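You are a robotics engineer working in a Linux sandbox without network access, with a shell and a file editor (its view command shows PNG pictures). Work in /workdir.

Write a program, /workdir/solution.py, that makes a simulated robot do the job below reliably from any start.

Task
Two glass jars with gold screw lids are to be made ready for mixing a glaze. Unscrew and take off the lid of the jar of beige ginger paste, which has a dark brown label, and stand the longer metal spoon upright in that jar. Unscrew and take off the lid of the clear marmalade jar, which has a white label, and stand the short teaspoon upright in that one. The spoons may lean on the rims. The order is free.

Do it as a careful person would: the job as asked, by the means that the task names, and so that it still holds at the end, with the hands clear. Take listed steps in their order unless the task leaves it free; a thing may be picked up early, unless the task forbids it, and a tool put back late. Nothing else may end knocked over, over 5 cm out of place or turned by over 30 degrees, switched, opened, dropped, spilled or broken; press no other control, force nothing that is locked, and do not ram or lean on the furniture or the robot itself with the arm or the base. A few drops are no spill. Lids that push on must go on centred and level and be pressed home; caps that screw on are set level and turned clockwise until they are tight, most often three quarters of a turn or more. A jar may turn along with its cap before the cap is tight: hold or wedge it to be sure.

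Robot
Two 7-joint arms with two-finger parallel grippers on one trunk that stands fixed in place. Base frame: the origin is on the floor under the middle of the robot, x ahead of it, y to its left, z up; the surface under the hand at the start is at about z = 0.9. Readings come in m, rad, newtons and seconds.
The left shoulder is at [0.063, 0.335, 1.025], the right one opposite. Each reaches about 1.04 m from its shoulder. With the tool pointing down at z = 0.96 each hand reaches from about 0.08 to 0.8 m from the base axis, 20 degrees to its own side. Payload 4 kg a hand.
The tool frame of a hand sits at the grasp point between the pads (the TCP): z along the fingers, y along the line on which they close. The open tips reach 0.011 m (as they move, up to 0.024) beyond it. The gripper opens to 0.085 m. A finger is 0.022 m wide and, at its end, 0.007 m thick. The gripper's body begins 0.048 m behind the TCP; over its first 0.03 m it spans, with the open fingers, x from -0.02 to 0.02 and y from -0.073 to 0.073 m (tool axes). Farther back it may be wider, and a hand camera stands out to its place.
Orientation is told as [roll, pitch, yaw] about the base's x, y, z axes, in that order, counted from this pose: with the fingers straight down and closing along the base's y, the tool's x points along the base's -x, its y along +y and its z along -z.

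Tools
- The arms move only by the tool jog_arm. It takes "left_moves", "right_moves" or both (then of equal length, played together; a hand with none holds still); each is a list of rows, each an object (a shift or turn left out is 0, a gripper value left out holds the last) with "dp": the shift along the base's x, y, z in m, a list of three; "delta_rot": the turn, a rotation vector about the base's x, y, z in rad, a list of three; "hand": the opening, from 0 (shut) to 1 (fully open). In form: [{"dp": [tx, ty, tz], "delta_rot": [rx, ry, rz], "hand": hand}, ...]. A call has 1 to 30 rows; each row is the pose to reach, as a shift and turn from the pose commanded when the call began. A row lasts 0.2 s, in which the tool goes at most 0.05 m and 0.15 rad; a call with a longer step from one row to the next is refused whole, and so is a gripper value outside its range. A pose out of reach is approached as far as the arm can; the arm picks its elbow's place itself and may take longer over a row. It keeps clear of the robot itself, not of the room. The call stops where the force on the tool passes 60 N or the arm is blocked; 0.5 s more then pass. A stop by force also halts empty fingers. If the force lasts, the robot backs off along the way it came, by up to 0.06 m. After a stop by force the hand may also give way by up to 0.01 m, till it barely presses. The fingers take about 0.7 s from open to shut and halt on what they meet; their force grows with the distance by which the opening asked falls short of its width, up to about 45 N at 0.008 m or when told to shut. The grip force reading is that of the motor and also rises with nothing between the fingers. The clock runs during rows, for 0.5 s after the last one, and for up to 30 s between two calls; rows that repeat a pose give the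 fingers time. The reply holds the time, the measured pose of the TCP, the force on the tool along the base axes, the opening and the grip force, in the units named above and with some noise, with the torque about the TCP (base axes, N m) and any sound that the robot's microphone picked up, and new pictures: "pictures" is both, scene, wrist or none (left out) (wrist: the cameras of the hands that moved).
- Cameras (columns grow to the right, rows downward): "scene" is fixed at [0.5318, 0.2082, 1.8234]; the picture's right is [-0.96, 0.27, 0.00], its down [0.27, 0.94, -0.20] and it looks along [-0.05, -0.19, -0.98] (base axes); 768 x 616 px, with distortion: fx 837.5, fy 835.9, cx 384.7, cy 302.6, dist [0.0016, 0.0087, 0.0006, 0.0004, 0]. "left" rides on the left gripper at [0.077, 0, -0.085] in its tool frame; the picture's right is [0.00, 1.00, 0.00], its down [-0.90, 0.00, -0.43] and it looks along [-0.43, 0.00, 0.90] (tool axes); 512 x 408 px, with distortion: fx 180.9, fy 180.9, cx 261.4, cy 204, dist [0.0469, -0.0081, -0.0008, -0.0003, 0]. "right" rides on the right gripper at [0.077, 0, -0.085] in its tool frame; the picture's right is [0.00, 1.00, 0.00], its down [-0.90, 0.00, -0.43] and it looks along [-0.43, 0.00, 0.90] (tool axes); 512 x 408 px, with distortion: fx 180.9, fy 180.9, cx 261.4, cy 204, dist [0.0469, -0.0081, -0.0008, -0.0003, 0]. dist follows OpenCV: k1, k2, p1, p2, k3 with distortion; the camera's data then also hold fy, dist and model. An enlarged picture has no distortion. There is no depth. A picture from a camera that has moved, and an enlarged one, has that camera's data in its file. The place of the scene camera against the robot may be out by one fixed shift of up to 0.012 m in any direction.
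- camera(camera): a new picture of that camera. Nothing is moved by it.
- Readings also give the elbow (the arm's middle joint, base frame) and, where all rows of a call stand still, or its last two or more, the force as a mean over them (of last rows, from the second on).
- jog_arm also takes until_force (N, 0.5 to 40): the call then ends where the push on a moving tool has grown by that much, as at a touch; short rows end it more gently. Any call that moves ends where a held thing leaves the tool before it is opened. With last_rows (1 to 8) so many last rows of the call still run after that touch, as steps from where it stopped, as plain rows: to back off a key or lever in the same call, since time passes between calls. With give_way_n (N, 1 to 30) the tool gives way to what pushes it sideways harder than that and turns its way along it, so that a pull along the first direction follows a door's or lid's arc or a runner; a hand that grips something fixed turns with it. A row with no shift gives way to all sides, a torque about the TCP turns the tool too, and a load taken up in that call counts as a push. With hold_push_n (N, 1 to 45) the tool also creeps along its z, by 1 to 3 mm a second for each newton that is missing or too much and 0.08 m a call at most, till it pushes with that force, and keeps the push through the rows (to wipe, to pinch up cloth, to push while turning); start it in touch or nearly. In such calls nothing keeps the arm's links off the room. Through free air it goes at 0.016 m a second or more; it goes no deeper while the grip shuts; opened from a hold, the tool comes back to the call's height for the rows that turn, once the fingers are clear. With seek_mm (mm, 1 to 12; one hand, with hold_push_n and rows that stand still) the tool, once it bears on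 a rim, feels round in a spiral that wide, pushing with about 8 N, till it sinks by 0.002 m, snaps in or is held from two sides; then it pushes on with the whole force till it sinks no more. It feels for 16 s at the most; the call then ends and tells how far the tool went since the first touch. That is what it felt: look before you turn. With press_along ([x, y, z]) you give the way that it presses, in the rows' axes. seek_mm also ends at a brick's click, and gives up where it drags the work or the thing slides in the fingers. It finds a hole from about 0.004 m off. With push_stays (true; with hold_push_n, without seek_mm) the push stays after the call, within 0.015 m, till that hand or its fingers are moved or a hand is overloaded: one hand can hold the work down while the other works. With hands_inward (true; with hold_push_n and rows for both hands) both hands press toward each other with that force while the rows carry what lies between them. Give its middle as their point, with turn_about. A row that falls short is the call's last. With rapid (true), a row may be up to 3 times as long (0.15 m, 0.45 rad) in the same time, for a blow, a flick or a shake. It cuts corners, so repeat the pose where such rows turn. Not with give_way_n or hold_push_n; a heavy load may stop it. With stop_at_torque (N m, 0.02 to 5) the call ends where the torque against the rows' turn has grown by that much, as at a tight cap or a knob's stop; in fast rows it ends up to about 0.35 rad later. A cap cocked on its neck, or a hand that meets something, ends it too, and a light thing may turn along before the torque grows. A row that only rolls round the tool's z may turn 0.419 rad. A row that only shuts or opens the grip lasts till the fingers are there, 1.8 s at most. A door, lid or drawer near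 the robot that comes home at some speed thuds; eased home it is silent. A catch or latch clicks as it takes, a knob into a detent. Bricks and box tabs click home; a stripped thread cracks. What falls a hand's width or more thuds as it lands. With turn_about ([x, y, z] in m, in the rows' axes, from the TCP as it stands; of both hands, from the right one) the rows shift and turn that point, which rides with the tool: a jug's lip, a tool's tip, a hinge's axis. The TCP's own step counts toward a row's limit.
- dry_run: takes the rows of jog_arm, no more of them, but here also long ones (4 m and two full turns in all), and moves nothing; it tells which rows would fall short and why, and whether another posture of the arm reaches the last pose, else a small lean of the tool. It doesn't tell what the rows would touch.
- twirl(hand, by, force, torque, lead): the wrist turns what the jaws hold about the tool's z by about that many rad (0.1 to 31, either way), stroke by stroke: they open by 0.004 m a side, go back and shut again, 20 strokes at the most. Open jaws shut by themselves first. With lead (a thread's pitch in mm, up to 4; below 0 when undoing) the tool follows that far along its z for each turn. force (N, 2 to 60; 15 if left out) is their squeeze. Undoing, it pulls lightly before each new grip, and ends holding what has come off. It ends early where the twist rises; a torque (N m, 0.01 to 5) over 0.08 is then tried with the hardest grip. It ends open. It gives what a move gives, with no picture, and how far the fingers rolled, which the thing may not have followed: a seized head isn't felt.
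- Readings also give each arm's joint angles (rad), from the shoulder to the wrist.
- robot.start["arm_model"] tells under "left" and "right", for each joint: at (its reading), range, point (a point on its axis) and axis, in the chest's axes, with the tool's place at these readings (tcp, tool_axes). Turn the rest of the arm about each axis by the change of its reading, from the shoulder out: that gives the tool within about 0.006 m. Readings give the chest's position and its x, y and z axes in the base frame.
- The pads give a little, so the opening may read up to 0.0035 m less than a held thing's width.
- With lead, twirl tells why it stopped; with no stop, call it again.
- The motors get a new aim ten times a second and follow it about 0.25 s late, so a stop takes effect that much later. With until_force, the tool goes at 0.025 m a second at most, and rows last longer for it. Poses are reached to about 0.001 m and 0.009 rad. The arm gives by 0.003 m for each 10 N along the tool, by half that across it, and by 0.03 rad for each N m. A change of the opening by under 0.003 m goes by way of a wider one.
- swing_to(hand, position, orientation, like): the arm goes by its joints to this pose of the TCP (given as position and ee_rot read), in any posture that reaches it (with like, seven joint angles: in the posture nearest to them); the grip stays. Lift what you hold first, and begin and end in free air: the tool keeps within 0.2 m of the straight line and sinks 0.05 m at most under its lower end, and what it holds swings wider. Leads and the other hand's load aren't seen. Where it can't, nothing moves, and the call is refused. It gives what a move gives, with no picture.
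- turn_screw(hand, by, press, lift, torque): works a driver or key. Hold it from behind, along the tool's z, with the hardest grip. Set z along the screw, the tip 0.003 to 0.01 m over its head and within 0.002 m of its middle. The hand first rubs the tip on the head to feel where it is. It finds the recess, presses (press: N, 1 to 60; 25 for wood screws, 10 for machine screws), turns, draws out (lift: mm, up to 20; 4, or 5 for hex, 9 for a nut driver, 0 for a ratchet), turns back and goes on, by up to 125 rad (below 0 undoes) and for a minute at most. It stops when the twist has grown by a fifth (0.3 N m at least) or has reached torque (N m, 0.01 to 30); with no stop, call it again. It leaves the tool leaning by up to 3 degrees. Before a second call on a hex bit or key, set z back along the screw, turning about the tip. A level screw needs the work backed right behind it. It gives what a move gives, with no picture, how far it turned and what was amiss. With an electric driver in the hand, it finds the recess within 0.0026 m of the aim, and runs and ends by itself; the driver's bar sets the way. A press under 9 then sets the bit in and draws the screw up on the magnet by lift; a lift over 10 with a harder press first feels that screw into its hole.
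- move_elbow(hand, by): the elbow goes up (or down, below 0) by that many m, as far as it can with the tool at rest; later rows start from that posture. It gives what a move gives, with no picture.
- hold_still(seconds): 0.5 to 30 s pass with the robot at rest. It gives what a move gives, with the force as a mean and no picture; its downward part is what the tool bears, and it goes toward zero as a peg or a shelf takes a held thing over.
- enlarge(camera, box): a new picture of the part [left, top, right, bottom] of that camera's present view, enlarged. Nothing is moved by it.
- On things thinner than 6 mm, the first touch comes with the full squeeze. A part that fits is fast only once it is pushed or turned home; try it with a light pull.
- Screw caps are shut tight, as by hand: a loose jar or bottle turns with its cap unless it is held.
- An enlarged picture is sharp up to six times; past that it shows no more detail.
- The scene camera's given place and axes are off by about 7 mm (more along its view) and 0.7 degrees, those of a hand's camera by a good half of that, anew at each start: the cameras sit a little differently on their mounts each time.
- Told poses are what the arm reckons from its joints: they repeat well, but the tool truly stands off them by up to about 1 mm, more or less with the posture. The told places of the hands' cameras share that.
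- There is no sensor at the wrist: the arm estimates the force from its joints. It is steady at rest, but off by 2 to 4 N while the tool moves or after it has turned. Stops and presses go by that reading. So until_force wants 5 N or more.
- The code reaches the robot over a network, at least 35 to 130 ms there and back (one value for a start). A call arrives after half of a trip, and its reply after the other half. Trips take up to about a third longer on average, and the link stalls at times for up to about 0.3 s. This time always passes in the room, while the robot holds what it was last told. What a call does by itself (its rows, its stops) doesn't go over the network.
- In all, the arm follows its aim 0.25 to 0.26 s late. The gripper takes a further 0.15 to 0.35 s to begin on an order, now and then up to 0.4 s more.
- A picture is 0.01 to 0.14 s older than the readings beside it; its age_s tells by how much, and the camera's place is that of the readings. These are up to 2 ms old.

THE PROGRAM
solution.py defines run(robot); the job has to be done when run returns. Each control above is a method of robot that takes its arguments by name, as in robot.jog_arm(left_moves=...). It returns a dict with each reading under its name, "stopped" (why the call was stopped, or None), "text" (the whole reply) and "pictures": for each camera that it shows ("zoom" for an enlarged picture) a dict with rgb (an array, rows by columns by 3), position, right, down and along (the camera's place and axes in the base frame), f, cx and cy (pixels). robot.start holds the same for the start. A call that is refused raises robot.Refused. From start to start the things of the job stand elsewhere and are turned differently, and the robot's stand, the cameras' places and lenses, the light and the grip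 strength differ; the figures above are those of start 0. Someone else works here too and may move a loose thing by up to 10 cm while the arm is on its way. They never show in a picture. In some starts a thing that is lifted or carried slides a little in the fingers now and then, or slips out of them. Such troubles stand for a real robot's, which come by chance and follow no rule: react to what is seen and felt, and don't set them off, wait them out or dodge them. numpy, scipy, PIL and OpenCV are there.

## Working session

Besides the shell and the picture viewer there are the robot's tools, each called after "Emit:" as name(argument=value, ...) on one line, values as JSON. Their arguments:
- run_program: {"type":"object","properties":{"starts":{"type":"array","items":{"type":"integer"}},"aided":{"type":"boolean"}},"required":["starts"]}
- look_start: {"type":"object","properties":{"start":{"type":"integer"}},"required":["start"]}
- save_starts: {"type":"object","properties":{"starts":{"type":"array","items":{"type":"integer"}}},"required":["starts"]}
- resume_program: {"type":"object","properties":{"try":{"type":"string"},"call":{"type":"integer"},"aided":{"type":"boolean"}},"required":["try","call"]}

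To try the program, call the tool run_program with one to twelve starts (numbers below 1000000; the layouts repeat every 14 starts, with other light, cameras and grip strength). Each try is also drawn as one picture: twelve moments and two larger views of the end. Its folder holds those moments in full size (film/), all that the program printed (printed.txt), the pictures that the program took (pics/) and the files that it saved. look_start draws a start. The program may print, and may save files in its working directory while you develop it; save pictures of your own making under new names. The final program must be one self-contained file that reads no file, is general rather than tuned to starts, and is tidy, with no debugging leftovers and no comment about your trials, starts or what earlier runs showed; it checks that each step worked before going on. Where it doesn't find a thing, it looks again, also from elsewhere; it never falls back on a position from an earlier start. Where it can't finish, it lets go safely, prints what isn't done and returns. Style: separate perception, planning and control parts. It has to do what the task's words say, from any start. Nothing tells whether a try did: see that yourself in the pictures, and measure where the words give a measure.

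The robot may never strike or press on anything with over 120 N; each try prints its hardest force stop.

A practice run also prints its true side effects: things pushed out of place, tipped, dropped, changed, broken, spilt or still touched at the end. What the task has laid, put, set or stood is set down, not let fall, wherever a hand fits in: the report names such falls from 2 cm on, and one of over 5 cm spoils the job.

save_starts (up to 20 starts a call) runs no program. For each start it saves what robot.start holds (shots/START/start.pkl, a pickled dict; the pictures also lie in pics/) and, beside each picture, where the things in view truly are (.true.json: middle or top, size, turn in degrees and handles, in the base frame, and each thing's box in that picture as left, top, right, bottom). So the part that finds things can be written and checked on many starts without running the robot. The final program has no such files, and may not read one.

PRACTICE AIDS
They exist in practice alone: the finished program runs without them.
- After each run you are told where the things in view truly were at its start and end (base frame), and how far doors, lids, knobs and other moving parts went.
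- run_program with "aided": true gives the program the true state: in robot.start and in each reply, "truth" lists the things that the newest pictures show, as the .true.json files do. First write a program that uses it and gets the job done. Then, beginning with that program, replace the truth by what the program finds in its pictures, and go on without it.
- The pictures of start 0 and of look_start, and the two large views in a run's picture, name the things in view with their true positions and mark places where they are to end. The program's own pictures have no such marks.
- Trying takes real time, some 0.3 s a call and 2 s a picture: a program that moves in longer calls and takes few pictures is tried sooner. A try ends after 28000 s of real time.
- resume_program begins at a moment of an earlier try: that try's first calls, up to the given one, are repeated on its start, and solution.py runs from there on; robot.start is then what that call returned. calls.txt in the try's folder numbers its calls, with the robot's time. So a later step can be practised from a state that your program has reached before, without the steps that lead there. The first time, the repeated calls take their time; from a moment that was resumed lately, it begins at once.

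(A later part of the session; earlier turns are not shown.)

```bash
cd /workdir && cat dev/src/22_planner.py dev/src/24_plans.py
```

```text
@dataclass
class Way:
    """A run of tool poses for one hand, with the arm's posture and covering balls at each."""
    side: str
    poses: np.ndarray
    postures: np.ndarray
    centres: np.ndarray
    radii: np.ndarray
    cost: float


def gap_between(centres, radii, other_centres, other_radii):
    """Least gap from each set of balls (..., m) to all of some other balls."""
    other_radii = np.broadcast_to(other_radii, other_centres.shape[:-1]).ravel()
    gaps = cdist(centres.reshape(-1, 3), other_centres.reshape(-1, 3)) - other_radii
    return (gaps.min(1).reshape(centres.shape[:-1]) - radii).min(-1)


def crowding(room):
    """Cost of passing something with this much room."""
    return 0.008 / np.clip(room - 0.003, 0.001, 0.04)


def clear_of(ways, other):
    """Those ways that keep clear of a way of the other hand, cheapest first."""
    gaps = [gap_between(way.centres, way.radii, other.centres, other.radii).min() for way in ways]
    return cheapest_first(replace(way, cost=way.cost + crowding(gap))
                          for way, gap in zip(ways, gaps) if gap > Planner.LEAST_ROOM)


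def cheapest_first(ways):
    return sorted(ways, key=lambda way: way.cost)


def best_pair(firsts, seconds_for, purpose, count=25):
    """The cheapest pair of ways among the first few; `seconds_for` gives the partners of a way."""
    pairs = ((first, second) for first in firsts for second in seconds_for(first)[:1])
    pairs = list(itertools.islice(pairs, count))
    if not pairs:
        raise Setback(f"there is no room to {purpose}")
    return min(pairs, key=lambda pair: pair[0].cost + pair[1].cost)


class Planner:
    """Finds ways and routes on which an arm keeps clear of the scene and of the other arm."""

    LEAST_ROOM = 0.006      # on ways, which are gone slowly and with a guard on the force
    ROUTE_ROOM = 0.02       # on routes between them

    def __init__(self, arms):
        self.arms, self.scene = arms, UnseenScene()
        self.variety = 0.0      # random share of the costs, so that a step is not tried alike twice
        self._random = np.random.default_rng(0)
        columns = [(*arm.shoulder - depth * UP, 0.065) for arm in arms.values() for depth in (0, 0.08, 0.16)]
        mast = [(-0.04, 0.0, z, 0.08) for z in np.arange(0.85, 1.7, 0.1)]
        self._trunk = np.array(columns + mast)
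        self.parked = {side: arm.solve(self.park_pose(side)[None, None])[0][0, 0]
                       for side, arm in arms.items()}

    @staticmethod
    def park_pose(side):
        return leaning_pose(mirrored(side, (0.35, 0.35, 1.24)), np.pi, 0.35)

    def _room(self, centres, radii, other_arm, touching=()):
        return np.minimum.reduce([self.scene.room(centres, radii, touching),
                                  gap_between(centres, radii, self._trunk[:, :3], self._trunk[:, 3]),
                                  gap_between(centres, radii, *other_arm)])

    def ways(self, side, options, tool_balls, touching=(), near=None, other_arm=None):
        """The options (cost, poses) that this hand can follow, cheapest first.

        It may come right up to the things named in `touching`. Postures like `near` are preferred.
        The other arm counts as parked unless its balls are given."""
        costs, paths = (np.array(column) for column in zip(*options))
        centres, radii = transform(paths, tool_balls[:, :3]), tool_balls[:, 3]
        free = ((self.scene.room(centres, radii, touching).min(1) > self.LEAST_ROOM)
                & (self.scene.room(centres, radii).min(1) > -0.003))
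        if not free.any():
            return []
        arm, costs, paths = self.arms[side], costs[free], paths[free]
        postures, able = arm.solve(paths)
        centres, radii = arm.balls(postures.reshape(-1, 7), tool_balls)
        centres = centres.reshape(*paths.shape[:2], -1, 3)
        other_arm = other_arm or self.arms[OTHER[side]].balls(self.parked[OTHER[side]][None], hand_balls(WIDE))
        room = self._room(centres, radii, other_arm, touching).min(1)
        travel = np.abs(postures[:, 0] - (self.parked[side] if near is None else near)).sum(1)
        costs = (costs + crowding(room) + 0.1 / np.maximum(arm.slack(postures), 0.01) + 0.08 * travel
                 + self.variety * self._random.random(len(costs)))
        return cheapest_first(Way(side, paths[index], postures[index], centres[index], radii, costs[index])
                              for index in np.flatnonzero(able & (room > self.LEAST_ROOM)))

    def route(self, side, start, goal, tool_balls, other_arm):
        """Postures to swing through from `start` to `goal`, the goal included."""
        arm = self.arms[side]
        levers = np.array([0.8, 0.8, 0.6, 0.6, 0.4, 0.4, 0.2])      # about how far a radian moves the arm
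        ends = np.array([start, goal])
        end_room = self._room(*arm.balls(ends, tool_balls), other_arm)

        def spare_room(postures):
            ramp = end_room - 0.003 + 0.05 * cdist(postures * levers, ends * levers)
            wanted = np.minimum(ramp.min(1), self.ROUTE_ROOM)
            return self._room(*arm.balls(postures, tool_balls), other_arm) - wanted

        def is_clear(first, second):
            postures = np.linspace(first, second, int(np.abs(second - first) @ levers / 0.015) + 2)
            return all((spare_room(some) > 0).all() for some in (postures[::5], postures))

        if is_clear(start, goal):
            return [goal]
        # Chains of clear legs grow from both ends until some of them can be joined.
        trees, routes = ([[start]], [[goal]]), []
        for attempt in range(2000):
            growing = int(len(trees[1]) < len(trees[0]))
            centre = (start + (goal - start) * self._random.random() if attempt % 2
                      else trees[growing][self._random.integers(len(trees[growing]))][-1])
            stop = centre + self._random.normal(size=7) * 0.7 * self._random.random() ** 2
            nearest = [min(chains, key=lambda chain: np.abs(chain[-1] - stop) @ levers) for chains in trees]
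            if arm.slack(stop[None]) > arm.LIMIT_MARGIN and is_clear(nearest[growing][-1], stop):
                trees[growing].append(nearest[growing] + [stop])
                if is_clear(nearest[1 - growing][-1], stop):
                    routes.append(straightened(nearest[0] + [stop] + nearest[1][::-1], is_clear))
            if routes and (len(routes) > 7 or attempt > 200):
                return min(routes, key=lambda route: (np.abs(np.diff(route, axis=0)) @ levers + 0.1).sum())[1:]
        raise Setback(f"there is no free route for the {side} arm")


def straightened(route, is_clear):
    """The route without the stops that can be left out."""
    if len(route) < 3:
        return route
    onward = next((index for index in range(len(route) - 1, 1, -1) if is_clear(route[0], route[index])), 1)
    return route[:1] + straightened(route[onward:], is_clear)


ALL_ROUND = np.radians(np.arange(0, 360, 15))
PICK_OPENING, TAKE_OPENING = 0.03, 0.05
JAR_FLOOR = 0.005
SPOTS = np.array([(x, y, COUNTER) for x in np.arange(0.3, 0.8, 0.02) for y in np.arange(-0.45, 0.46, 0.02)])


def approach(grasp, *distances):
    return [backed(grasp, distance) for distance in distances] + [grasp]


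@contextmanager
def supposing(jar, place):
    """Plan as if the jar stood at this place, or nowhere."""
    true_place, jar.place = jar.place, place
    try:
        yield
    finally:
        jar.place = true_place


def plan_opening(planner, jar):
    """Ways for the hand that turns the lid and for the one that holds the jar.

    The turning way is: hover, grasp, three steps of one stroke, lid lifted."""
    holds, twists = [], []
    for toward, tilt, height in itertools.product(ALL_ROUND, np.radians([68, 76, 84]), (0.042, 0.058)):
        palm = PALM[0] * np.sin(tilt) - PALM[1] * np.cos(tilt)
        grasp = backed(leaning_pose(jar.place + height * UP, toward, tilt), max(jar.radius + 0.004 - palm, 0))
        holds.append((0.0, approach(grasp, 0.09, 0.06, 0.03)))
    for toward, tilt, stroke, camera_above in itertools.product(
            ALL_ROUND, np.radians([0, 15, 30, 45, 60]), np.radians([90, 60, 40]), (True, False)):
        grasp = leaning_pose(jar.place, toward, tilt, camera_above)
        grasp = shifted(grasp, (jar.lid_bottom - 0.003 + tip_depth(grasp, 2 * jar.lid_radius)) * UP)
        steps = [shifted(turned(grasp, angle * UP, jar.place), jar.lead * angle * UP)
                 for angle in np.linspace(0, stroke, 4)]
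        twists.append((tilt + 1.2 / stroke, [backed(grasp, 0.07), *steps, shifted(steps[-1], 0.035 * UP)]))
    holding, twisting = ({side: planner.ways(side, options, hand_balls(WIDE), [jar.name]) for side in SIDES}
                         for options in (holds, twists))
    return best_pair(cheapest_first(twisting["left"] + twisting["right"]),
                     lambda twist: clear_of(holding[OTHER[twist.side]], twist), f"open the {jar.name}")


def corridor_room(scene, jar, goals, ignore=()):
    """Least room beside the jar on the straight line to each goal; what it touches at the start is no hindrance."""
    lines = jar.place + (goals - jar.place)[:, None] * np.linspace(0, 1, 40)[:, None]
    room = scene.floor_room(lines, [jar.name, *ignore]) - jar.radius
    return room.min(1) - np.minimum(room[:, 0], 0)


def plan_carrying(planner, jar, goal):
    """A way to carry the jar, unturned and as low as may be.

    It is: two hovers, grasp, lifted, seven steps to over the goal, down, off."""
    lift = UP * (0.007 if corridor_room(planner.scene, jar, goal[None])[0] > 0.003 else 0.025)
    options = []
    for toward, tilt in itertools.product(np.radians(np.arange(0, 360, 7.5)), np.radians([12, 22, 32, 45, 60])):
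        grasp = leaning_pose(jar.place + (jar.lid_top - 0.029) * UP, toward, tilt)
        down = shifted(grasp, goal - jar.place)
        carry = [shifted(grasp, lift + (goal - jar.place) * share) for share in np.linspace(0, 1, 8)]
        options.append((0.0, [*approach(grasp, 0.07, 0.035), *carry, down, backed(down, 0.07)]))
    with supposing(jar, None):
        ways = cheapest_first(way for side in SIDES for way in planner.ways(side, options, hand_balls(WIDE)))
    if not ways:
        raise Setback(f"there is no room to carry the {jar.name}")
    return ways[0]


def plan_work_spot(planner, jar):
    """A place to which the jar can be carried in a straight line, and where it can be opened."""
    scene = planner.scene
    on_the_way = corridor_room(scene, jar, SPOTS, scene.flat_things())
    there = scene.floor_room(SPOTS, [jar.name]) - jar.radius
    costs = (np.linalg.norm(SPOTS - jar.place, axis=1) + 1.5 * np.abs(SPOTS[:, 0] - 0.5)
             - 3 * np.minimum(there, 0.08) - 20 * np.minimum(on_the_way, 0.01)
             - 10 * np.clip(corridor_room(scene, jar, SPOTS), 0, 0.005))
    usable = [index for index in np.argsort(costs) if on_the_way[index] > -0.005 and there[index] > 0.01]
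    for spot in SPOTS[usable[:48:3]]:
        with suppress(Setback):
            plan_carrying(planner, jar, spot)
            with supposing(jar, spot):
                plan_opening(planner, jar)
            return spot
    raise Setback(f"there is no place at which the {jar.name} can be opened")


def spot_costs(scene, *places):
    """Costs of the spots: by their distances from these places, and for being near the counter's edge."""
    return (20 * np.maximum(0.13 - inside(scene.border, SPOTS), 0)
            + sum(2 * np.linalg.norm((SPOTS - place)[:, :2], axis=1) for place in places))


def plan_putting_down(planner, side, joints, load, other_arm, keep_away):
    """A way to set a load on a free patch of counter, far from the places in `keep_away`: hover, down, off."""
    tool = planner.arms[side].forward(joints[None])[0][0]
    middle = at_height(load.own_balls[:, :3].mean(0), 0)
    radius = (np.linalg.norm(load.own_balls[:, :2] - middle[:2], axis=1) + load.own_balls[:, 3]).max()
    rest = shifted(turned(np.linalg.inv(load.pose), [0, -load.tip_up, 0], np.zeros(3)), -middle)
    balls = hand_balls(WIDE if load.name == "lid" else PICK_OPENING)
    rest = shifted(rest, max((balls[:, 3] - transform(rest, balls[:, :3])[:, 2]).max() - 0.001, 0) * UP)
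    room = planner.scene.floor_room(SPOTS) - radius
    costs = spot_costs(planner.scene, tool[:3, 3]) + 3 * crowding(room)
    for place in keep_away:
        costs += 8 * np.maximum(0.2 - np.linalg.norm(SPOTS - place, axis=1), 0)
    options = []
    for index in [index for index in np.argsort(costs) if room[index] > 0.01][:120:2]:
        for angle in ALL_ROUND[::3]:
            down = shifted(turned(rest, angle * UP, np.zeros(3)), SPOTS[index])
            options.append((costs[index], [shifted(down, 0.05 * UP), down, backed(down, 0.06)]))
    ways = planner.ways(side, options, balls, ["counter"], joints, other_arm) if options else []
    if not ways:
        raise Setback(f"there is no room to put the {load.name} down")
    return ways[0]


def plan_picks(planner, side, spoon):
    """Ways to take a lying spoon by the edges of its neck: three hovers, grasp, lifted."""
    neck = transform(spoon.pose, spoon.neck[None])[0]
    along = heading(bearing(spoon.pose[:3, 0]))
    options = []
    for pitch, roll, camera_side in itertools.product(np.radians([0, -15, 15, -30, 30]),
                                                      np.radians([0, -12, 12]), (-1, 1)):
        grasp = turned(make_pose(neck, -UP, camera_side * along), pitch * np.cross(UP, along), neck)
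        grasp = turned(grasp, roll * along, neck)
        depth = max(tip_depth(grasp, opening) for opening in (0.007, PICK_OPENING))
        grasp = backed(grasp, (neck[2] - depth - COUNTER - 0.0015) / grasp[2, 2])
        options.append((1.5 * abs(pitch) + 6 * abs(roll) + 0.3 * camera_side,
                        [*approach(grasp, 0.09, 0.05, 0.02), shifted(grasp, 0.04 * UP)]))
    return planner.ways(side, options, hand_balls(PICK_OPENING), [spoon.name, "counter"])


def end_pinch(spoon, slant, camera_out):
    """Tool pose (spoon frame) that pinches the handle's end flat, at a slant to the handle."""
    fingers = np.array([-np.cos(slant), np.sin(slant), 0.0])
    crossing = spoon.point(1 - 0.016 / spoon.length)
    return make_pose(crossing - 0.008 * fingers, fingers, np.array([1.0 if camera_out else -1.0, 0, 0]))


def standing_poses(jar, facing, pinch):
    """Tool poses that lower a pinched spoon, its bowl open to the heading `facing`, into the jar.

    They are: hover, bowl at the mouth, standing (or fingertips just over the rim), off."""
    tip = jar.place + JAR_FLOOR * UP - 0.055 * jar.spoon.length * heading(facing)
    down = make_pose(tip, heading(facing), UP) @ pinch
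    mouth = shifted(down, (jar.rim - JAR_FLOOR + 0.005) * UP)
    down = shifted(down, max(jar.top + 0.003 + tip_depth(down, 0.004) - down[2, 3], 0) * UP)
    return [shifted(mouth, 0.025 * UP), mouth, down, backed(down, 0.07)]


def plan_watches(planner, side, jar):
    """Ways for a camera with a free sight of the jar's mouth: a pose, then four close beside it."""
    beside = [(0.004, 0.018, 0), (0.018, 0.008, 0), (0.018, -0.01, 0), (0.002, -0.018, 0)]
    ways = []
    for distance in (0.24, 0.32):
        options = []
        for toward, tilt in itertools.product(ALL_ROUND, np.radians([35, 50, 65])):
            pose = leaning_pose(at_height(jar.place, jar.top + 0.03), toward, tilt)
            pose = shifted(backed(pose, distance), -pose[:3, :3] @ CAMERA)
            options.append((abs(tilt - 0.95) + 8 * (distance - 0.24),
                            [pose] + [shifted(pose, pose[:3, :3] @ step) for step in beside]))
        sight = [(*CAMERA + reach * UP, 0.012) for reach in np.arange(0.04, distance - 0.07, 0.02)]
        ways += planner.ways(side, options, np.vstack([hand_balls(WIDE), sight]))
    return cheapest_first(ways)


def plan_watch(planner, jar):
    watches = cheapest_first(way for side in SIDES for way in plan_watches(planner, side, jar))
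    if not watches:
        raise Setback(f"there is no free sight of the {jar.name}")
    return watches[0]


def plan_standing(planner, side, jar, pinch, watches, count=25):
    """The way for the hand that lowers the spoon, and one of the `watches` for the other, best facing the bowl."""
    def partners(standing):
        face = (standing.poses[0] @ np.linalg.inv(pinch))[:3, 2]
        return clear_of([replace(watch, cost=watch.cost + 2 - 2 * abs(face @ watch.poses[0, :3, 2]))
                         for watch in watches], standing)

    options = [(0.0, standing_poses(jar, facing, pinch)) for facing in ALL_ROUND]
    return best_pair(planner.ways(side, options, hand_balls(PICK_OPENING), [jar.name]), partners,
                     f"stand the {jar.spoon.name} in the {jar.name}", count)


def plan_spoon(planner, jar):
    """The way to pick the spoon up, the pinches that suit the other hand, and a way of that hand into the jar."""
    plans = []
    for side in SIDES:
        picks = plan_picks(planner, side, jar.spoon)
        if not picks:
            continue
        watches = plan_watches(planner, side, jar)
        for slant, camera_out in itertools.product(np.radians([20, 35, 50, 65]), (True, False)):
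            pinches, pairs = [], []
            for pinch in (end_pinch(jar.spoon, sign * slant, camera_out) for sign in (1, -1)):
                with suppress(Setback):
                    pairs.append(plan_standing(planner, OTHER[side], jar, pinch, watches, count=3))
                    pinches.append(pinch)
            if pairs:
                standing, watch = pairs[0]
                cost = picks[0].cost + standing.cost + 0.3 * watch.cost + 0.5 * abs(slant - 0.7) - len(pairs)
                plans.append((cost, picks[0], pinches, standing))
    if not plans:
        raise Setback(f"there is no room to bring the {jar.spoon.name} into the {jar.name}")
    return min(plans, key=lambda plan: plan[0])[1:]


def plan_hand_over(planner, side, joints, load, spoon, pinches, standing):
    """Ways for the giving hand (offer, off) and the taking one (two hovers, pinch), low over free counter."""
    tool = planner.arms[side].forward(joints[None])[0][0]
    costs = (spot_costs(planner.scene, tool[:3, 3], standing.poses[0, :3, 3])
             + 8 * np.maximum(0.13 - planner.scene.floor_room(SPOTS), 0))
    options = []
    for index, height, angle, dip in itertools.product(
            np.argsort(costs)[[0, 8, 25, 60, 120]], (0.11, 0.17), ALL_ROUND[::2], np.radians([10, 40, 70])):
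        pose = np.eye(4)
        pose[:3, :3] = Rotation.from_euler("yz", [-dip, angle]).as_matrix()
        pose[:3, 3] = SPOTS[index] + height * UP - pose[:3, :3] @ spoon.neck
        offer = pose @ np.linalg.inv(load.pose)
        options.append((costs[index] + 4 * height, [offer, backed(offer, 0.07)]))
    offers = planner.ways(side, options, np.vstack([hand_balls(PICK_OPENING), load.balls()]), near=joints)

    def takings(offer):
        options = [(0.0, approach(offer.poses[0] @ load.pose @ pinch, 0.07, 0.035)) for pinch in pinches]
        ways = planner.ways(OTHER[side], options, hand_balls(TAKE_OPENING), near=standing.postures[0])
        bare = np.isin(np.arange(len(offer.radii)) - len(hand_balls(0)), range(len(load.own_balls)), invert=True)
        return clear_of(ways, replace(offer, centres=offer.centres[:, bare], radii=offer.radii[bare]))

    return best_pair(offers, takings, f"hand the {spoon.name} over")
```

```bash
cd /workdir && cat dev/src/30_hand.py dev/src/32_body.py dev/src/40_looking.py
```

```text
# ======================================================================================
# Control
# ======================================================================================

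GUARD = 12.0        # the push (N) that ends a move close to things


class Hand:
    """One arm with its gripper and camera."""

    def __init__(self, robot, side, readings):
        self.robot, self.side, self.readings = robot, side, readings
        self.arm = Arm(robot.start, side)
        self.aim = self.pose            # the commanded pose, from which rows are counted
        self.mount_error = None         # true less told place of the camera, in the tool frame
        self.opening = WIDE             # to which the fingers go when they let go
        self.engaged = False            # whether the fingers may be round something
        self.load = None
        self._least_gap = 0.0           # under which the load is gone
        picture = robot.start["pictures"][side]
        self._picture_size = np.array(picture["rgb"].shape[1::-1])
        self._projection = np.array([[picture["f"], 0, picture["cx"]], [0, picture["f"], picture["cy"]], [0, 0, 1]]
                                    ) @ [picture["right"], picture["down"], picture["along"]] @ self.aim[:3, :3]

    @property
    def pose(self):
        pose = np.eye(4)
        pose[:3, :3] = Rotation.from_euler("xyz", self._read("ee_rot")).as_matrix() @ TOOL_DOWN
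        pose[:3, 3] = self._read("position")
        return pose

    @property
    def joints(self):
        return self._read("joint angles")

    @property
    def gap(self):
        return float(self._read("finger_gap"))

    def tool_balls(self):
        return np.vstack([hand_balls(self.gap)] + ([self.load.balls()] if self.load else []))

    def balls(self):
        return self.arm.balls(self.joints[None], self.tool_balls())

    def _read(self, name):
        return np.array(self.readings[f"{self.side}_{name}"])

    def _call(self, control, **arguments):
        try:
            reply = getattr(self.robot, control)(**arguments)
        except self.robot.Refused as refusal:
            raise Setback(f"{control} was refused: {refusal}") from None
        self.readings.update(reply)
        return reply

    def _arrived(self, goal, reply):
        """Note the new commanded pose; tell whether the call ran to its goal."""
        miss = np.linalg.inv(goal) @ self.pose
        arrived = (not reply["stopped"] and np.linalg.norm(miss[:3, 3]) < 0.012
                   and Rotation.from_matrix(miss[:3, :3]).magnitude() < 0.08)
        self.aim = goal if arrived else self.pose
        self.check_load()
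        return arrived

    def _fell_short(self):
        return Setback(f"the {self.side} hand fell short: {self.readings['stopped'] or 'out of reach'}")

    def move(self, goal, speed=0.12, guarded=False):
        """Go straight to a pose; tell whether the tool got there."""
        shift = goal[:3, 3] - self.aim[:3, 3]
        turn = Rotation.from_matrix(goal[:3, :3] @ self.aim[:3, :3].T).as_rotvec()
        count = int(np.ceil(max(np.linalg.norm(shift) / (0.2 * speed), np.linalg.norm(turn) / 0.12, 1)))
        if count > 30:
            halfway = shifted(turned(self.aim, turn / 2, self.aim[:3, 3]), shift / 2)
            return self.move(halfway, speed, guarded) and self.move(goal, speed, guarded)
        rows = [{"dp": list(shift * share), "delta_rot": list(turn * share)}
                for share in np.arange(1, count + 1) / count]
        guard = {"until_force": GUARD} if guarded else {}
        return self._arrived(goal, self._call("jog_arm", **{f"{self.side}_moves": rows}, **guard))

    def go(self, goal, speed=0.12, guarded=False):
        """Go straight to a pose that has to be reached; a hand that has given way needs a second move."""
        if not self.move(goal, speed, guarded) and (self.readings["stopped"] or not self.move(goal, speed, guarded)):
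            raise self._fell_short()

    def swing(self, joints):
        """Go by the joints to a posture, in legs short enough to keep to the straight way."""
        start = self.joints
        legs = int(np.ceil(max(np.abs(joints - start)[:6].max() / 0.8, 1)))
        for first, last in itertools.pairwise(np.linspace(start, joints, legs + 1)):
            *on_the_way, goal = self.arm.forward(np.linspace(first, last, 5)[1:])[0]
            angles = Rotation.from_matrix(goal[:3, :3] @ TOOL_DOWN).as_euler("xyz")
            try:
                reply = self._call("swing_to", hand=self.side, position=list(goal[:3, 3]),
                                   orientation=list(angles), like=list(last))
            except Setback:
                for pose in (*on_the_way, goal):
                    self.go(pose)
            else:
                if not self._arrived(goal, reply):
                    raise self._fell_short()

    def _set_fingers(self, opening):
        reply = self._call("jog_arm", **{f"{self.side}_moves": [{"hand": opening / WIDE}]})
        if reply["stopped"]:
            self.aim = self.pose

    def open(self, opening=None):
        self.opening, self.load = opening or self.opening, None
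        if abs(self.gap - self.opening) > 0.003:
            self._set_fingers(self.opening)

    def shut(self):
        """Shut the fingers; give the gap at which they end."""
        self._set_fingers(0.0)
        return self.gap

    def shut_on(self, name, least, most):
        if not least < self.shut() < most:
            raise Setback(f"the {self.side} hand did not get hold of the {name} (gap {self.gap:.4f})")

    def carry(self, load, width):
        """Note that the hand is free to take away a load that it has gripped at this width."""
        self.load, self._least_gap, self.engaged = load, max(width - 0.008, 0.0015), False
        self.check_load()

    def check_load(self):
        if self.load and self.gap < self._least_gap:
            name, self.load = self.load.name, None
            raise Setback(f"the {name} slipped out of the {self.side} hand")

    def let_go(self, opening=None):
        """Open the fingers and draw them back."""
        self.open(opening)
        self.engaged = False
        self.go(backed(self.aim, 0.065), guarded=True)

    def picture(self, point=None, size=None):
        """The camera's whole picture, or an enlarged one of a patch of this size round a point."""
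        if point is not None:
            column, row, depth = self._projection @ (transform(np.linalg.inv(self.pose), point[None])[0] - CAMERA)
            half = self._picture_size * max(0.22 * size / max(depth, 0.01), 0.09)
            if (2 * half < 0.9 * self._picture_size).all():
                middle = np.clip(np.array([column, row]) / depth, half, self._picture_size - half)
                box = [int(value) for value in (*(middle - half), *(middle + half))]
                return self._call("enlarge", camera=self.side, box=box)["pictures"]["zoom"]
        return self._call("camera", camera=self.side)["pictures"][self.side]


class Body:
    """Both arms: moves that heed the scene and each other, and views from their cameras."""

    def __init__(self, robot):
        readings = dict(robot.start)
        self.hands = {side: Hand(robot, side, readings) for side in SIDES}
        self.planner = Planner({side: hand.arm for side, hand in self.hands.items()})

    def other(self, hand):
        return self.hands[OTHER[hand.side]]

    def travel(self, hand, posture):
        if np.abs(posture - hand.joints).max() > 0.03:
            for stop in self.planner.route(hand.side, hand.joints, posture, hand.tool_balls(),
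                                           self.other(hand).balls()):
                hand.swing(stop)

    def park(self, hand):
        self.travel(hand, self.planner.parked[hand.side])

    def park_both(self):
        """Park the arms in whichever order is possible."""
        first, second = self.hands.values()
        with suppress(Setback):
            self.park(first)
        self.park(second)
        self.park(first)

    def begin(self, way):
        """Bring a hand to the first pose of its way."""
        hand = self.hands[way.side]
        self.travel(hand, way.postures[0])
        hand.go(way.poses[0])
        return hand

    def reach(self, way, steps, opening, look):
        """Go so many steps along a way, each after a look; give the hand and the way's corrected poses.

        `look` tells how the thing has moved from where the way was planned for."""
        self.hands[way.side].open(opening)
        hand = self.begin(way)
        for step in range(1, steps + 1):
            poses = look(hand) @ way.poses
            hand.engaged = True
            hand.go(poses[step], guarded=True)
        return hand, poses

    def put_down(self, hand, keep_away=()):
        """Set a hand's load on a free patch of counter; give the place."""
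        way = plan_putting_down(self.planner, hand.side, hand.joints, hand.load,
                                self.other(hand).balls(), keep_away)
        self.begin(way)
        hand.engaged = True
        hand.move(way.poses[1], guarded=True)
        place = at_height((hand.pose @ hand.load.pose)[:3, 3], COUNTER)
        hand.let_go()
        return place

    def shot(self, hand, point=None, size=None):
        """A picture, the tool's pose, and the balls that cover the robot in it."""
        picture = hand.picture(point, size)
        other, fingers = self.other(hand), finger_balls(hand.gap)
        centres, radii = other.arm.balls(other.joints[None], hand_balls(other.gap))
        return picture, hand.pose, (np.vstack([centres[0], transform(hand.pose, fingers[:, :3])]),
                                    np.concatenate([radii, fingers[:, 3]]))

    @staticmethod
    def view_of(hand, shot):
        picture, pose, balls = shot
        return View(picture, picture["position"] + pose[:3, :3] @ hand.mount_error, balls)

    def view(self, hand, point, size):
        return self.view_of(hand, self.shot(hand, point, size))


# ======================================================================================
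# The job: looking for its things
# ======================================================================================

# Where the left tool is held, with the wrist leaning back by the tilt, to see the counter and what is over it.
COUNTER_STATIONS = 0.35, [(0.35, 0.32, 1.22), (0.41, 0.27, 1.21), (0.36, 0.21, 1.2), (0.44, 0.18, 1.22),
                          (0.48, 0.12, 1.2), (0.41, 0.1, 1.22), (0.36, 0.05, 1.2), (0.45, 0.03, 1.21)]
WALL_STATIONS = 1.3, [(0.45, 0.06, 1.33), (0.46, 0.1, 1.39), (0.45, 0.15, 1.31), (0.46, 0.21, 1.37),
                      (0.45, 0.26, 1.3)]


class Lookout:
    """Finds the jars, the spoons and all that is in the way, and keeps their places up to date."""

    def __init__(self, body, jars):
        self.body, self.jars = body, jars
        self._surveys = 0

    def survey(self):
        """Look the whole counter over with the empty hands, each time from a little elsewhere."""
        offset = 0.02 * min(self._surveys, 1) * (heading(2.4 * self._surveys) + UP)
        self._surveys += 1
        hands = [hand for hand in self.body.hands.values() if not hand.load]
        from_above, from_ahead = zip(*(self._views_of(hand, offset) for hand in hands))
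        self._find_jars(sum(from_above + from_ahead, []))
        if len(hands) == 2:
            cloud = without_specks(np.vstack([point_cloud(views) for views in from_above + from_ahead]))
            border = counter_border(cloud)
            self._find_spoons(sum(from_above, []), border)
            self.body.planner.scene = Scene(cloud, border, self.jars)

    def _hold_at(self, hand, position, tilt, by_joints):
        pose = leaning_pose(position, np.pi, tilt)
        if by_joints:
            self.body.travel(hand, hand.arm.solve(pose[None, None])[0][0, 0])
        hand.go(pose, speed=0.2)

    def _views_of(self, hand, offset):
        hand.open(WIDE)
        groups = []
        for tilt, stations in (COUNTER_STATIONS, WALL_STATIONS):
            groups.append([])
            for index, station in enumerate(stations):
                self._hold_at(hand, mirrored(hand.side, station + offset), tilt, by_joints=index == 0)
                groups[-1].append(self.body.shot(hand))
        if hand.mount_error is None:
            hand.mount_error = find_mount_error([shot[0] for shot in sum(groups, [])], hand.pose, hand.gap)
        self.body.park(hand)
        return [[self.body.view_of(hand, shot) for shot in shots] for shots in groups]

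    def _find_jars(self, views):
        sought = [jar for jar in self.jars if jar.undone()]
        taken = [jar.place for jar in self.jars if not jar.undone()]
        for jar, (_, place, closed) in zip(sought, find_jars(views, sought, taken)):
            jar.place, jar.closed = place, closed

    def _find_spoons(self, views, border):
        """The longer spoon comes first, since a part of it looks much like the shorter one."""
        taken = []
        for spoon in sorted((jar.spoon for jar in self.jars), key=lambda spoon: -spoon.length):
            spoon.pose, best = None, 0.48
            for guess in [] if spoon.standing else spoon_candidates(views, border, spoon):
                middle = transform(guess, spoon.point(0.5)[None])[0]
                if best > 0.62 or (taken and cdist([middle], taken).min() < 0.02):
                    continue
                pair = self._close_views(middle, guess[:3, 1])
                for bowl_down in (False, True):
                    pose, score = fit_spoon(pair, replace(spoon, bowl_down=bowl_down), guess, UP, 0.018, 0.15)
                    if score > best:
                        spoon.pose, spoon.bowl_down, best = pose, bowl_down, score
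            if spoon.pose is not None:
                taken += list(transform(spoon.pose, spoon.balls()[:, :3]))
        self.body.park_both()

    def _close_views(self, point, across):
        """Two enlarged views of a point on the counter, from places that lie apart along `across`."""
        hand, views = self.body.hands["left" if point[1] > 0 else "right"], []
        self.body.park(self.body.other(hand))
        for step in (-0.065, 0.065):
            station = (0.415, np.clip(point[1], -0.28, 0.28), 1.2) + step * across
            self._hold_at(hand, station, COUNTER_STATIONS[0], by_joints=not views)
            views.append(self.body.view(hand, point, 0.23))
        return views

    def look_at_jar(self, hand, jar):
        view = self.body.view(hand, jar.place + 0.7 * jar.rim * UP, 0.15)
        place, score = fit_jar([view], jar, jar.place, jar.closed, 0.036)
        if score < 0.5:
            raise Setback(f"the {jar.name} is not to be seen where it was")
        jar.place = place

    def jar_tracker(self, jar):
        """A look that tells how the jar has moved from where it is now."""
        first = jar.place

        def look(hand):
            self.look_at_jar(hand, jar)
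            return small_move(shifted(np.eye(4), first), shifted(np.eye(4), jar.place), jar.name)
        return look

    def spoon_tracker(self, spoon):
        """A look that tells how the lying spoon has moved from where it is now."""
        first = spoon.pose

        def look(hand):
            view = self.body.view(hand, transform(spoon.pose, spoon.point(0.45)[None])[0], 1.25 * spoon.length)
            pose, score = fit_spoon([view], spoon, spoon.pose, UP, 0.008, 0.08)
            if score < 0.4:
                raise Setback(f"the {spoon.name} is not to be seen where it lay")
            spoon.pose = pose
            return small_move(first, pose, spoon.name)
        return look

    def look_at_held(self, holder, spoon, hands):
        """See with these hands whether the spoon has slid or swung between the holder's pads."""
        holder.check_load()
        pose = holder.pose @ holder.load.pose
        middle = transform(pose, spoon.point(0.45)[None])[0]
        views = [self.body.view(hand, middle, 1.25 * spoon.length) for hand in hands]
        _, unmoved = fit_spoon(views, spoon, pose, holder.pose[:3, 1], 0.001, 0.01)
        pose, score = fit_spoon(views, spoon, pose, holder.pose[:3, 1], 0.014, 0.15)
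        if score > max(unmoved + 0.08, 0.35):
            holder.load.pose = np.linalg.inv(holder.pose) @ pose

    def sees_standing(self, watch, jar):
        """Look from the poses of a watching way whether a spoon's handle rises from the jar."""
        hand, views = self.begin_watching(watch), []
        for pose in watch.poses:
            hand.go(pose)
            views.append(self.body.view(hand, at_height(jar.place, jar.top + 0.03), 0.16))
        self.body.park(hand)
        return sees_handle(point_cloud(views), self.body.planner.scene, jar)

    def begin_watching(self, watch):
        self.body.hands[watch.side].open(WIDE)
        return self.body.begin(watch)


def small_move(first, second, name):
    """The move from one pose of a thing to another, if it is so small that the planned ways still hold."""
    move = second @ np.linalg.inv(first)
    if (np.linalg.norm((second - first)[:3, 3]) > 0.02
            or Rotation.from_matrix(move[:3, :3]).magnitude() > 0.25):
        raise Setback(f"the {name} has been moved")
    return move
```

```bash
cd /workdir && cat dev/src/42_job.py dev/exp/debug.py dev/ed.py
```

```text
# ======================================================================================
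# The job: its steps
# ======================================================================================

class Job:
    TRIES_IN_A_ROW = 3      # for one jar, before the other has its turn
    MOST_TRIES = 9          # for each jar

    def __init__(self, robot):
        self.body, self.jars = Body(robot), jars_of_the_job()
        self.planner, self.lookout = self.body.planner, Lookout(self.body, self.jars)

    def do(self):
        """Work until both jars are ready or the tries are used up; give what is not done."""
        setbacks = {jar.name: 0 for jar in self.jars}
        up_to_date = False
        while pending := [jar for jar in self.jars if jar.undone() and setbacks[jar.name] < self.MOST_TRIES]:
            jar = min(pending, key=lambda jar: setbacks[jar.name] // self.TRIES_IN_A_ROW)
            try:
                if not up_to_date:
                    self.clear_hands(keep=setbacks[jar.name] % self.TRIES_IN_A_ROW > 0)
                    self.lookout.survey()
                    up_to_date = True
                self.prepare(jar)
            except Setback as setback:
                print(f"setback: {setback}")
                setbacks[jar.name] += 1
                self.planner.variety = 0.5 * (setbacks[jar.name] - 1)
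                up_to_date = False
        for _ in range(self.TRIES_IN_A_ROW):
            with suppress(Setback):
                self.clear_hands(keep=False)
                break
        return [step for jar in self.jars for step in jar.undone()]

    def clear_hands(self, keep):
        """Let go of everything gently and park. With `keep`, a spoon that is ready to be stood stays held."""
        hands = self.body.hands.values()
        for hand in hands:
            with suppress(Setback):
                hand.check_load()
        for hand in hands:
            if not hand.load:
                with suppress(Setback):
                    hand.let_go() if hand.engaged else hand.open()
        for hand in hands:
            if hand.load and not (keep and hand.load.tip_up):
                with suppress(Setback):
                    self.body.park(self.body.other(hand))
                self.body.put_down(hand)
        self.body.park_both()

    def prepare(self, jar):
        if jar.place is None:
            raise Setback(f"the {jar.name} is not to be seen")
        if jar.closed:
            self.open(jar)
        if jar.home is not None:
            self.put_back(jar)
        if not jar.spoon.standing:
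            self.stand_spoon(jar)

    # ---------------------------------------------------------------- jars

    def open(self, jar):
        try:
            twisting, holding = plan_opening(self.planner, jar)
        except Setback:
            self.carry(jar, plan_work_spot(self.planner, jar))
            twisting, holding = plan_opening(self.planner, jar)
        planned = jar.place
        holder, _ = self.body.reach(holding, 3, WIDE, self.lookout.jar_tracker(jar))
        self.grip_jar(holder, jar)
        twister, (_, *stroke, lifted) = self.body.reach(twisting, 1, WIDE,
                                                        lambda _: shifted(np.eye(4), jar.place - planned))
        self.unscrew(twister, holder, stroke, jar)
        jar.closed = False
        twister.go(lifted, guarded=True)
        underside = shifted(np.eye(4), jar.place + (jar.lid_bottom - 0.004) * UP)
        twister.carry(Load("lid", np.linalg.inv(stroke[0]) @ underside, jar.lid_balls()), 2 * jar.lid_radius)
        holder.let_go()
        with suppress(Setback):
            self.body.park(holder)
        in_use = [other.place for other in self.jars if other.closed and other.place is not None]
        in_use += [] if jar.home is None else [jar.home, (jar.home + jar.place) / 2]
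        jar.lid_place = self.body.put_down(twister, in_use)
        self.body.park_both()
        print(f"the {jar.name} is open")

    @staticmethod
    def grip_jar(hand, jar):
        """Shut a hand on the jar's body, which draws the jar to the middle between the pads."""
        hand.shut_on(jar.name, 2 * jar.radius - 0.007, 2 * jar.radius + 0.003)
        across = hand.pose[:3, 1] * (1, 1, 0)
        jar.place = jar.place - across * ((jar.place - hand.pose[:3, 3]) @ across)

    @staticmethod
    def unscrew(twister, holder, stroke, jar):
        """Turn the lid stroke by stroke until a light pull raises it without the jar."""
        def apart():
            return twister.pose[2, 3] - holder.pose[2, 3]

        sweep = Rotation.from_matrix(stroke[-1][:3, :3] @ stroke[0][:3, :3].T).magnitude()
        for _ in range(int(4 * np.pi / sweep)):
            twister.shut_on("lid", 2 * jar.lid_radius - 0.003, 2 * jar.lid_radius + 0.003)
            for pose in stroke[1:]:
                twister.go(pose)
            before = apart()
            twister.go(shifted(stroke[-1], 0.007 * UP), speed=0.02)
            if apart() > before + 0.0035:
                return
            twister.go(stroke[-1])
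            twister.open()
            for pose in stroke[-2::-1]:
                twister.go(pose)
        raise Setback(f"the lid of the {jar.name} does not come off")

    def put_back(self, jar):
        """Carry the jar home, but for a finger's breadth that keeps it off its neighbours."""
        away = jar.place - jar.home
        if np.linalg.norm(away) > 0.025:
            self.carry(jar, jar.home + 0.018 * away / np.linalg.norm(away))
        jar.home = None

    def carry(self, jar, goal):
        way = plan_carrying(self.planner, jar, goal)
        hand, poses = self.body.reach(way, 2, WIDE, self.lookout.jar_tracker(jar))
        self.grip_jar(hand, jar)
        jar.home = jar.place if jar.home is None else jar.home
        grasp, lifted = poses[2:4]
        try:
            hand.go(lifted, speed=0.04)
            hand.go(shifted(lifted, goal - jar.place), guarded=True)
        finally:
            jar.place = at_height(jar.place + (hand.pose - grasp)[:3, 3], COUNTER)
            hand.move(shifted(hand.aim, (grasp - hand.aim)[2, 3] * UP), guarded=True)
        hand.let_go()
        self.lookout.look_at_jar(hand, jar)
        self.body.park(hand)

    # ---------------------------------------------------------------- spoons

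    def stand_spoon(self, jar):
        spoon = jar.spoon
        carrier = next((hand for hand in self.body.hands.values() if hand.load), None)
        if carrier is None and spoon.pose is not None:
            picking, pinches, standing = plan_spoon(self.planner, jar)
            carrier = self.hand_over(self.pick(spoon, picking), spoon, pinches, standing)
        if carrier:
            watch = self.lower_into(carrier, jar)
        else:
            watch = plan_watch(self.planner, jar)
        spoon.standing = self.lookout.sees_standing(watch, jar)
        if not spoon.standing:
            raise Setback(f"the {spoon.name} is not to be seen in the {jar.name}")
        print(f"the {spoon.name} stands in the {jar.name}")

    def pick(self, spoon, way):
        hand, poses = self.body.reach(way, 3, PICK_OPENING, self.lookout.spoon_tracker(spoon))
        hand.shut_on(spoon.name, 0.025 * spoon.length, 0.013)
        hand.carry(Load(spoon.name, np.linalg.inv(hand.aim) @ spoon.pose, spoon.balls()), hand.gap)
        spoon.pose = None
        hand.go(poses[4], speed=0.05)
        return hand

    def hand_over(self, giver, spoon, pinches, standing):
        """Pass the spoon to the other hand, which can hold it by the very end; give that hand."""
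        offer, taking = plan_hand_over(self.planner, giver.side, giver.joints, giver.load, spoon, pinches, standing)
        self.body.begin(offer)
        planned = giver.aim @ giver.load.pose

        def look(hand):
            self.lookout.look_at_held(giver, spoon, [giver, hand])
            return giver.aim @ giver.load.pose @ np.linalg.inv(planned)

        taker, _ = self.body.reach(taking, 2, TAKE_OPENING, look)
        giver.check_load()
        taker.shut_on(spoon.name, 0.0015, 0.009)
        taker.carry(Load(spoon.name, np.linalg.inv(taker.aim) @ giver.aim @ giver.load.pose, spoon.balls(), 0.45),
                    taker.gap)
        giver.let_go()
        self.body.park(giver)
        return taker

    def lower_into(self, hand, jar):
        """Stand the held spoon in the jar, watched by the other hand; give the watching way."""
        standing, watch = plan_standing(self.planner, hand.side, jar, np.linalg.inv(hand.load.pose),
                                        plan_watches(self.planner, OTHER[hand.side], jar))
        facing = bearing((standing.poses[0] @ hand.load.pose)[:3, 2])
        look = self.lookout.jar_tracker(jar)
        self.body.begin(standing)
        watcher = self.lookout.begin_watching(watch)
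        for step in range(3):
            look(watcher)
            self.lookout.look_at_held(hand, jar.spoon, [watcher])
            hover, mouth, down, _ = poses = standing_poses(jar, facing, np.linalg.inv(hand.load.pose))
            if step < 2:
                hand.go(poses[step], guarded=True)
        # Once it is past the rim the spoon stays in the jar: drawn out again, it would drip.
        hand.engaged = True
        if not hand.move(down, guarded=True) and hand.pose[2, 3] > mouth[2, 3] - 0.02:
            hand.go(hover, speed=0.05)
            hand.engaged = False
            raise Setback(f"the {jar.spoon.name} met the rim of the {jar.name}")
        if hand.pose[2, 3] > down[2, 3] + 0.005:
            hand.move(down, guarded=True)
        hand.let_go(PICK_OPENING)
        self.body.park(hand)
        return watch


def run(robot):
    undone = Job(robot).do()
    print("not done: " + "; ".join(undone) if undone else "both jars are ready")


# ---------------- debugging wrapper (practice only)
import pickle, time as _time
import resource
class _Log:
    f=open('log.pks','wb')
    def append(self,d): pickle.dump(d,self.f); self.f.flush()
_LOG=_Log(); _ST={'rd':None,'truth':{}}; _F=open('log.txt','w')
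def _say(*a):
    print(f"{_ST['rd']['time']:.0f}s #{_ST.get('n',0)}",*a,file=_F,flush=True)
_NAMES={'marmalade jar':'orange marmalade jar','ginger paste jar':'ginger paste jar','teaspoon':'teaspoon','long spoon':'spoon'}
_call0=Hand._call
def _call(self,control,**a):
    _ST['rd']=self.readings; _ST['n']=_ST.get('n',0)+1
    r=_call0(self,control,**a)
    _ST['truth'].update({t['name']:dict(t,at=self.readings['time']) for t in r.get('truth',[])})
    if r.get('stopped'): _say('STOP',self.side,control,r['stopped'][:90])
    for l in r['text'].split('\n'):
        if 'sound' in l.lower() or 'heard' in l.lower(): _say('SOUND',l[:100])
    return r
Hand._call=_call
def _bare(vs):
    import copy
    out=[copy.copy(v) for v in vs]
    for v in out: v._edges={}; v.sight=v.sight.astype(np.float16)
    return [v.__dict__ for v in out]
_fj=fit_jar
def fit_jar(views,jar,place,closed,reach):
    p,s=_fj(views,jar,place,closed,reach); t=_ST['truth'].get(_NAMES[jar.name])
    if len(views)>1: return p,s
    _say('jar',jar.name[:4],'closed' if closed else 'open',len(views),f'score {s:.2f} shift',((p-place)[:2]*1000).round(1),'err',((p-t['centre'])[:2]*1000).round(1) if t else None)
    _LOG.append(dict(kind='jar',name=jar.name,views=_bare(views),guess=place,closed=closed,result=p,score=s,truth=dict(_ST['truth']),time=_ST['rd']['time']))
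    return p,s
_fjs=find_jars
def find_jars(views,jars,taken):
    R=_fjs(views,jars,taken)
    for j,(s,p,c) in zip(jars,R):
        t=_ST['truth'].get(_NAMES[j.name]); _say('find',j.name[:4],'closed' if c else 'open',len(views),f'{s:.2f} err',((p-t['centre'])[:2]*1000).round(1) if t and p is not None else p)
    _LOG.append(dict(kind='find',views=_bare(views),result=R,truth=dict(_ST['truth']),time=_ST['rd']['time']))
    return R
_fs=fit_spoon
def fit_spoon(views,spoon,pose,normal,reach,swing):
    p,s=_fs(views,spoon,pose,normal,reach,swing); t=_ST['truth'].get(_NAMES[spoon.name])
    if reach<.002: _ST['un']=s; return p,s
    def e(P): return (P[:3,:3].T@((P@[spoon.length/2,0,.0475*spoon.length,1])[:3]-t['centre'])*1000).round(0) if t else None
    _say('spoon',spoon.name[:4]+'^v'[spoon.bowl_down],'lying' if normal is UP else 'held',len(views),('' if normal is UP else f"unmoved {_ST['un']:.2f}"),f'score {s:.2f} turn {np.degrees(Rotation.from_matrix(p[:3,:3]@pose[:3,:3].T).magnitude()):.1f} err',e(pose),'->',e(p))
    _LOG.append(dict(kind='spoon',name=spoon.name,views=_bare(views),guess=pose,normal=np.array(normal),reach=reach,swing=swing,result=p,score=s,truth=dict(_ST['truth']),time=_ST['rd']['time']))
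    return p,s
_pc=point_cloud
def point_cloud(views):
    _ST['pcv']=views; return _pc(views)
_sh=sees_handle
def sees_handle(cloud,scene,jar):
    r=_sh(cloud,scene,jar); t=_ST['truth'].get(_NAMES[jar.spoon.name]); _say('handle',r,len(cloud),t and (t['centre'],t['tilt'],t['foot_top_z']))
    _LOG.append(dict(kind='handle',name=jar.name,views=_bare(_ST['pcv']),cloud=cloud,place=jar.place,result=r,truth=dict(_ST['truth']),time=_ST['rd']['time']))
    return r
_si=Scene.__init__
def _sinit(self,cloud,border,jars):
    _si(self,cloud,border,jars)
    _LOG.append(dict(kind='scene',cloud=cloud.astype('f4'),border=border,places=[j.place for j in jars],spoons=[j.spoon.pose for j in jars],truth=dict(_ST['truth']),time=_ST['rd']['time']))
Scene.__init__=_sinit
def _wrap(cls,name,show=lambda self,*a:''):
    f=getattr(cls,name)
    def g(self,*a,**k):
        if _ST['rd']: _say('>',name,show(self,*a))
        return f(self,*a,**k)
    setattr(cls,name,g)
def _desc(self,w,*a):
    z=w.poses[0][:3,2]; return f"{w.side} {w.poses[0][:3,3].round(3)} dir {np.degrees(bearing(-z)):.0f} tilt {np.degrees(np.arccos(np.clip(-z[2],-1,1))):.0f} cost {w.cost:.1f}"
_wrap(Body,'begin',_desc); _wrap(Lookout,'survey',lambda self:f'rss {resource.getrusage(0).ru_maxrss//1024}'); _wrap(Body,'put_down')
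for _n in ('open','carry','pick','hand_over','lower_into','clear_hands'): _wrap(Job,_n)
_shut=Hand.shut
def _shut2(self):
    g=_shut(self); _say('shut',self.side,g,'F',self._read('ft_force')); return g
Hand.shut=_shut2
_S0=Setback.__init__
def _S1(self,*a):
    Exception.__init__(self,*a)
    if _ST['rd'] and 'no room to stand' not in a[0]: _say('SETBACK',*a)
Setback.__init__=_S1
import os,re
_K=int(re.search(r'start(\d+)',os.getcwd()).group(1))
def _flip(job):
    job.lookout.survey()
    for jar in job.jars:
        sp=jar.spoon
        picking,pinches,standing=plan_spoon(job.planner,replace(job.jars[0],spoon=sp))
        h=job.hand_over(job.pick(sp,picking),sp,pinches,standing)
        F=np.diag([1.,-1,-1,1]); F[2,3]=.1*sp.length
        h.load.pose=h.load.pose@F; h.load.tip_up=.3
        jar.lid_place=job.body.put_down(h); job.body.park_both()
    for jar in job.jars: jar.lid_place=None
    _say('FLIPPED')
_do=Job.do
def _do2(self):
    if _K in FLIPS: _flip(self)
    return _do(self)
Job.do=_do2
FLIPS=(10,)
_run=run
Job.MOST_TRIES=4
def run(robot):
    t=_time.time(); _LOG.append(dict(kind='start',start={k:v for k,v in robot.start.items() if k!='pictures'}))
    try: _run(robot)
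    finally:
        _say('end; real',round(_time.time()-t),'cpu',round(_time.process_time()),'rss',resource.getrusage(0).ru_maxrss//1024)
def sub(f,a,b,cnt=1):
    f='/workdir/dev/src/'+f; s=open(f).read(); assert s.count(a)>=1,(f,a); open(f,'w').write(s.replace(a,b,cnt))
def between(f,a,b,new):
    f='/workdir/dev/src/'+f; s=open(f).read(); i=s.index(a); j=s.index(b,i+1) if b else len(s); open(f,'w').write(s[:i]+new+s[j:])
```

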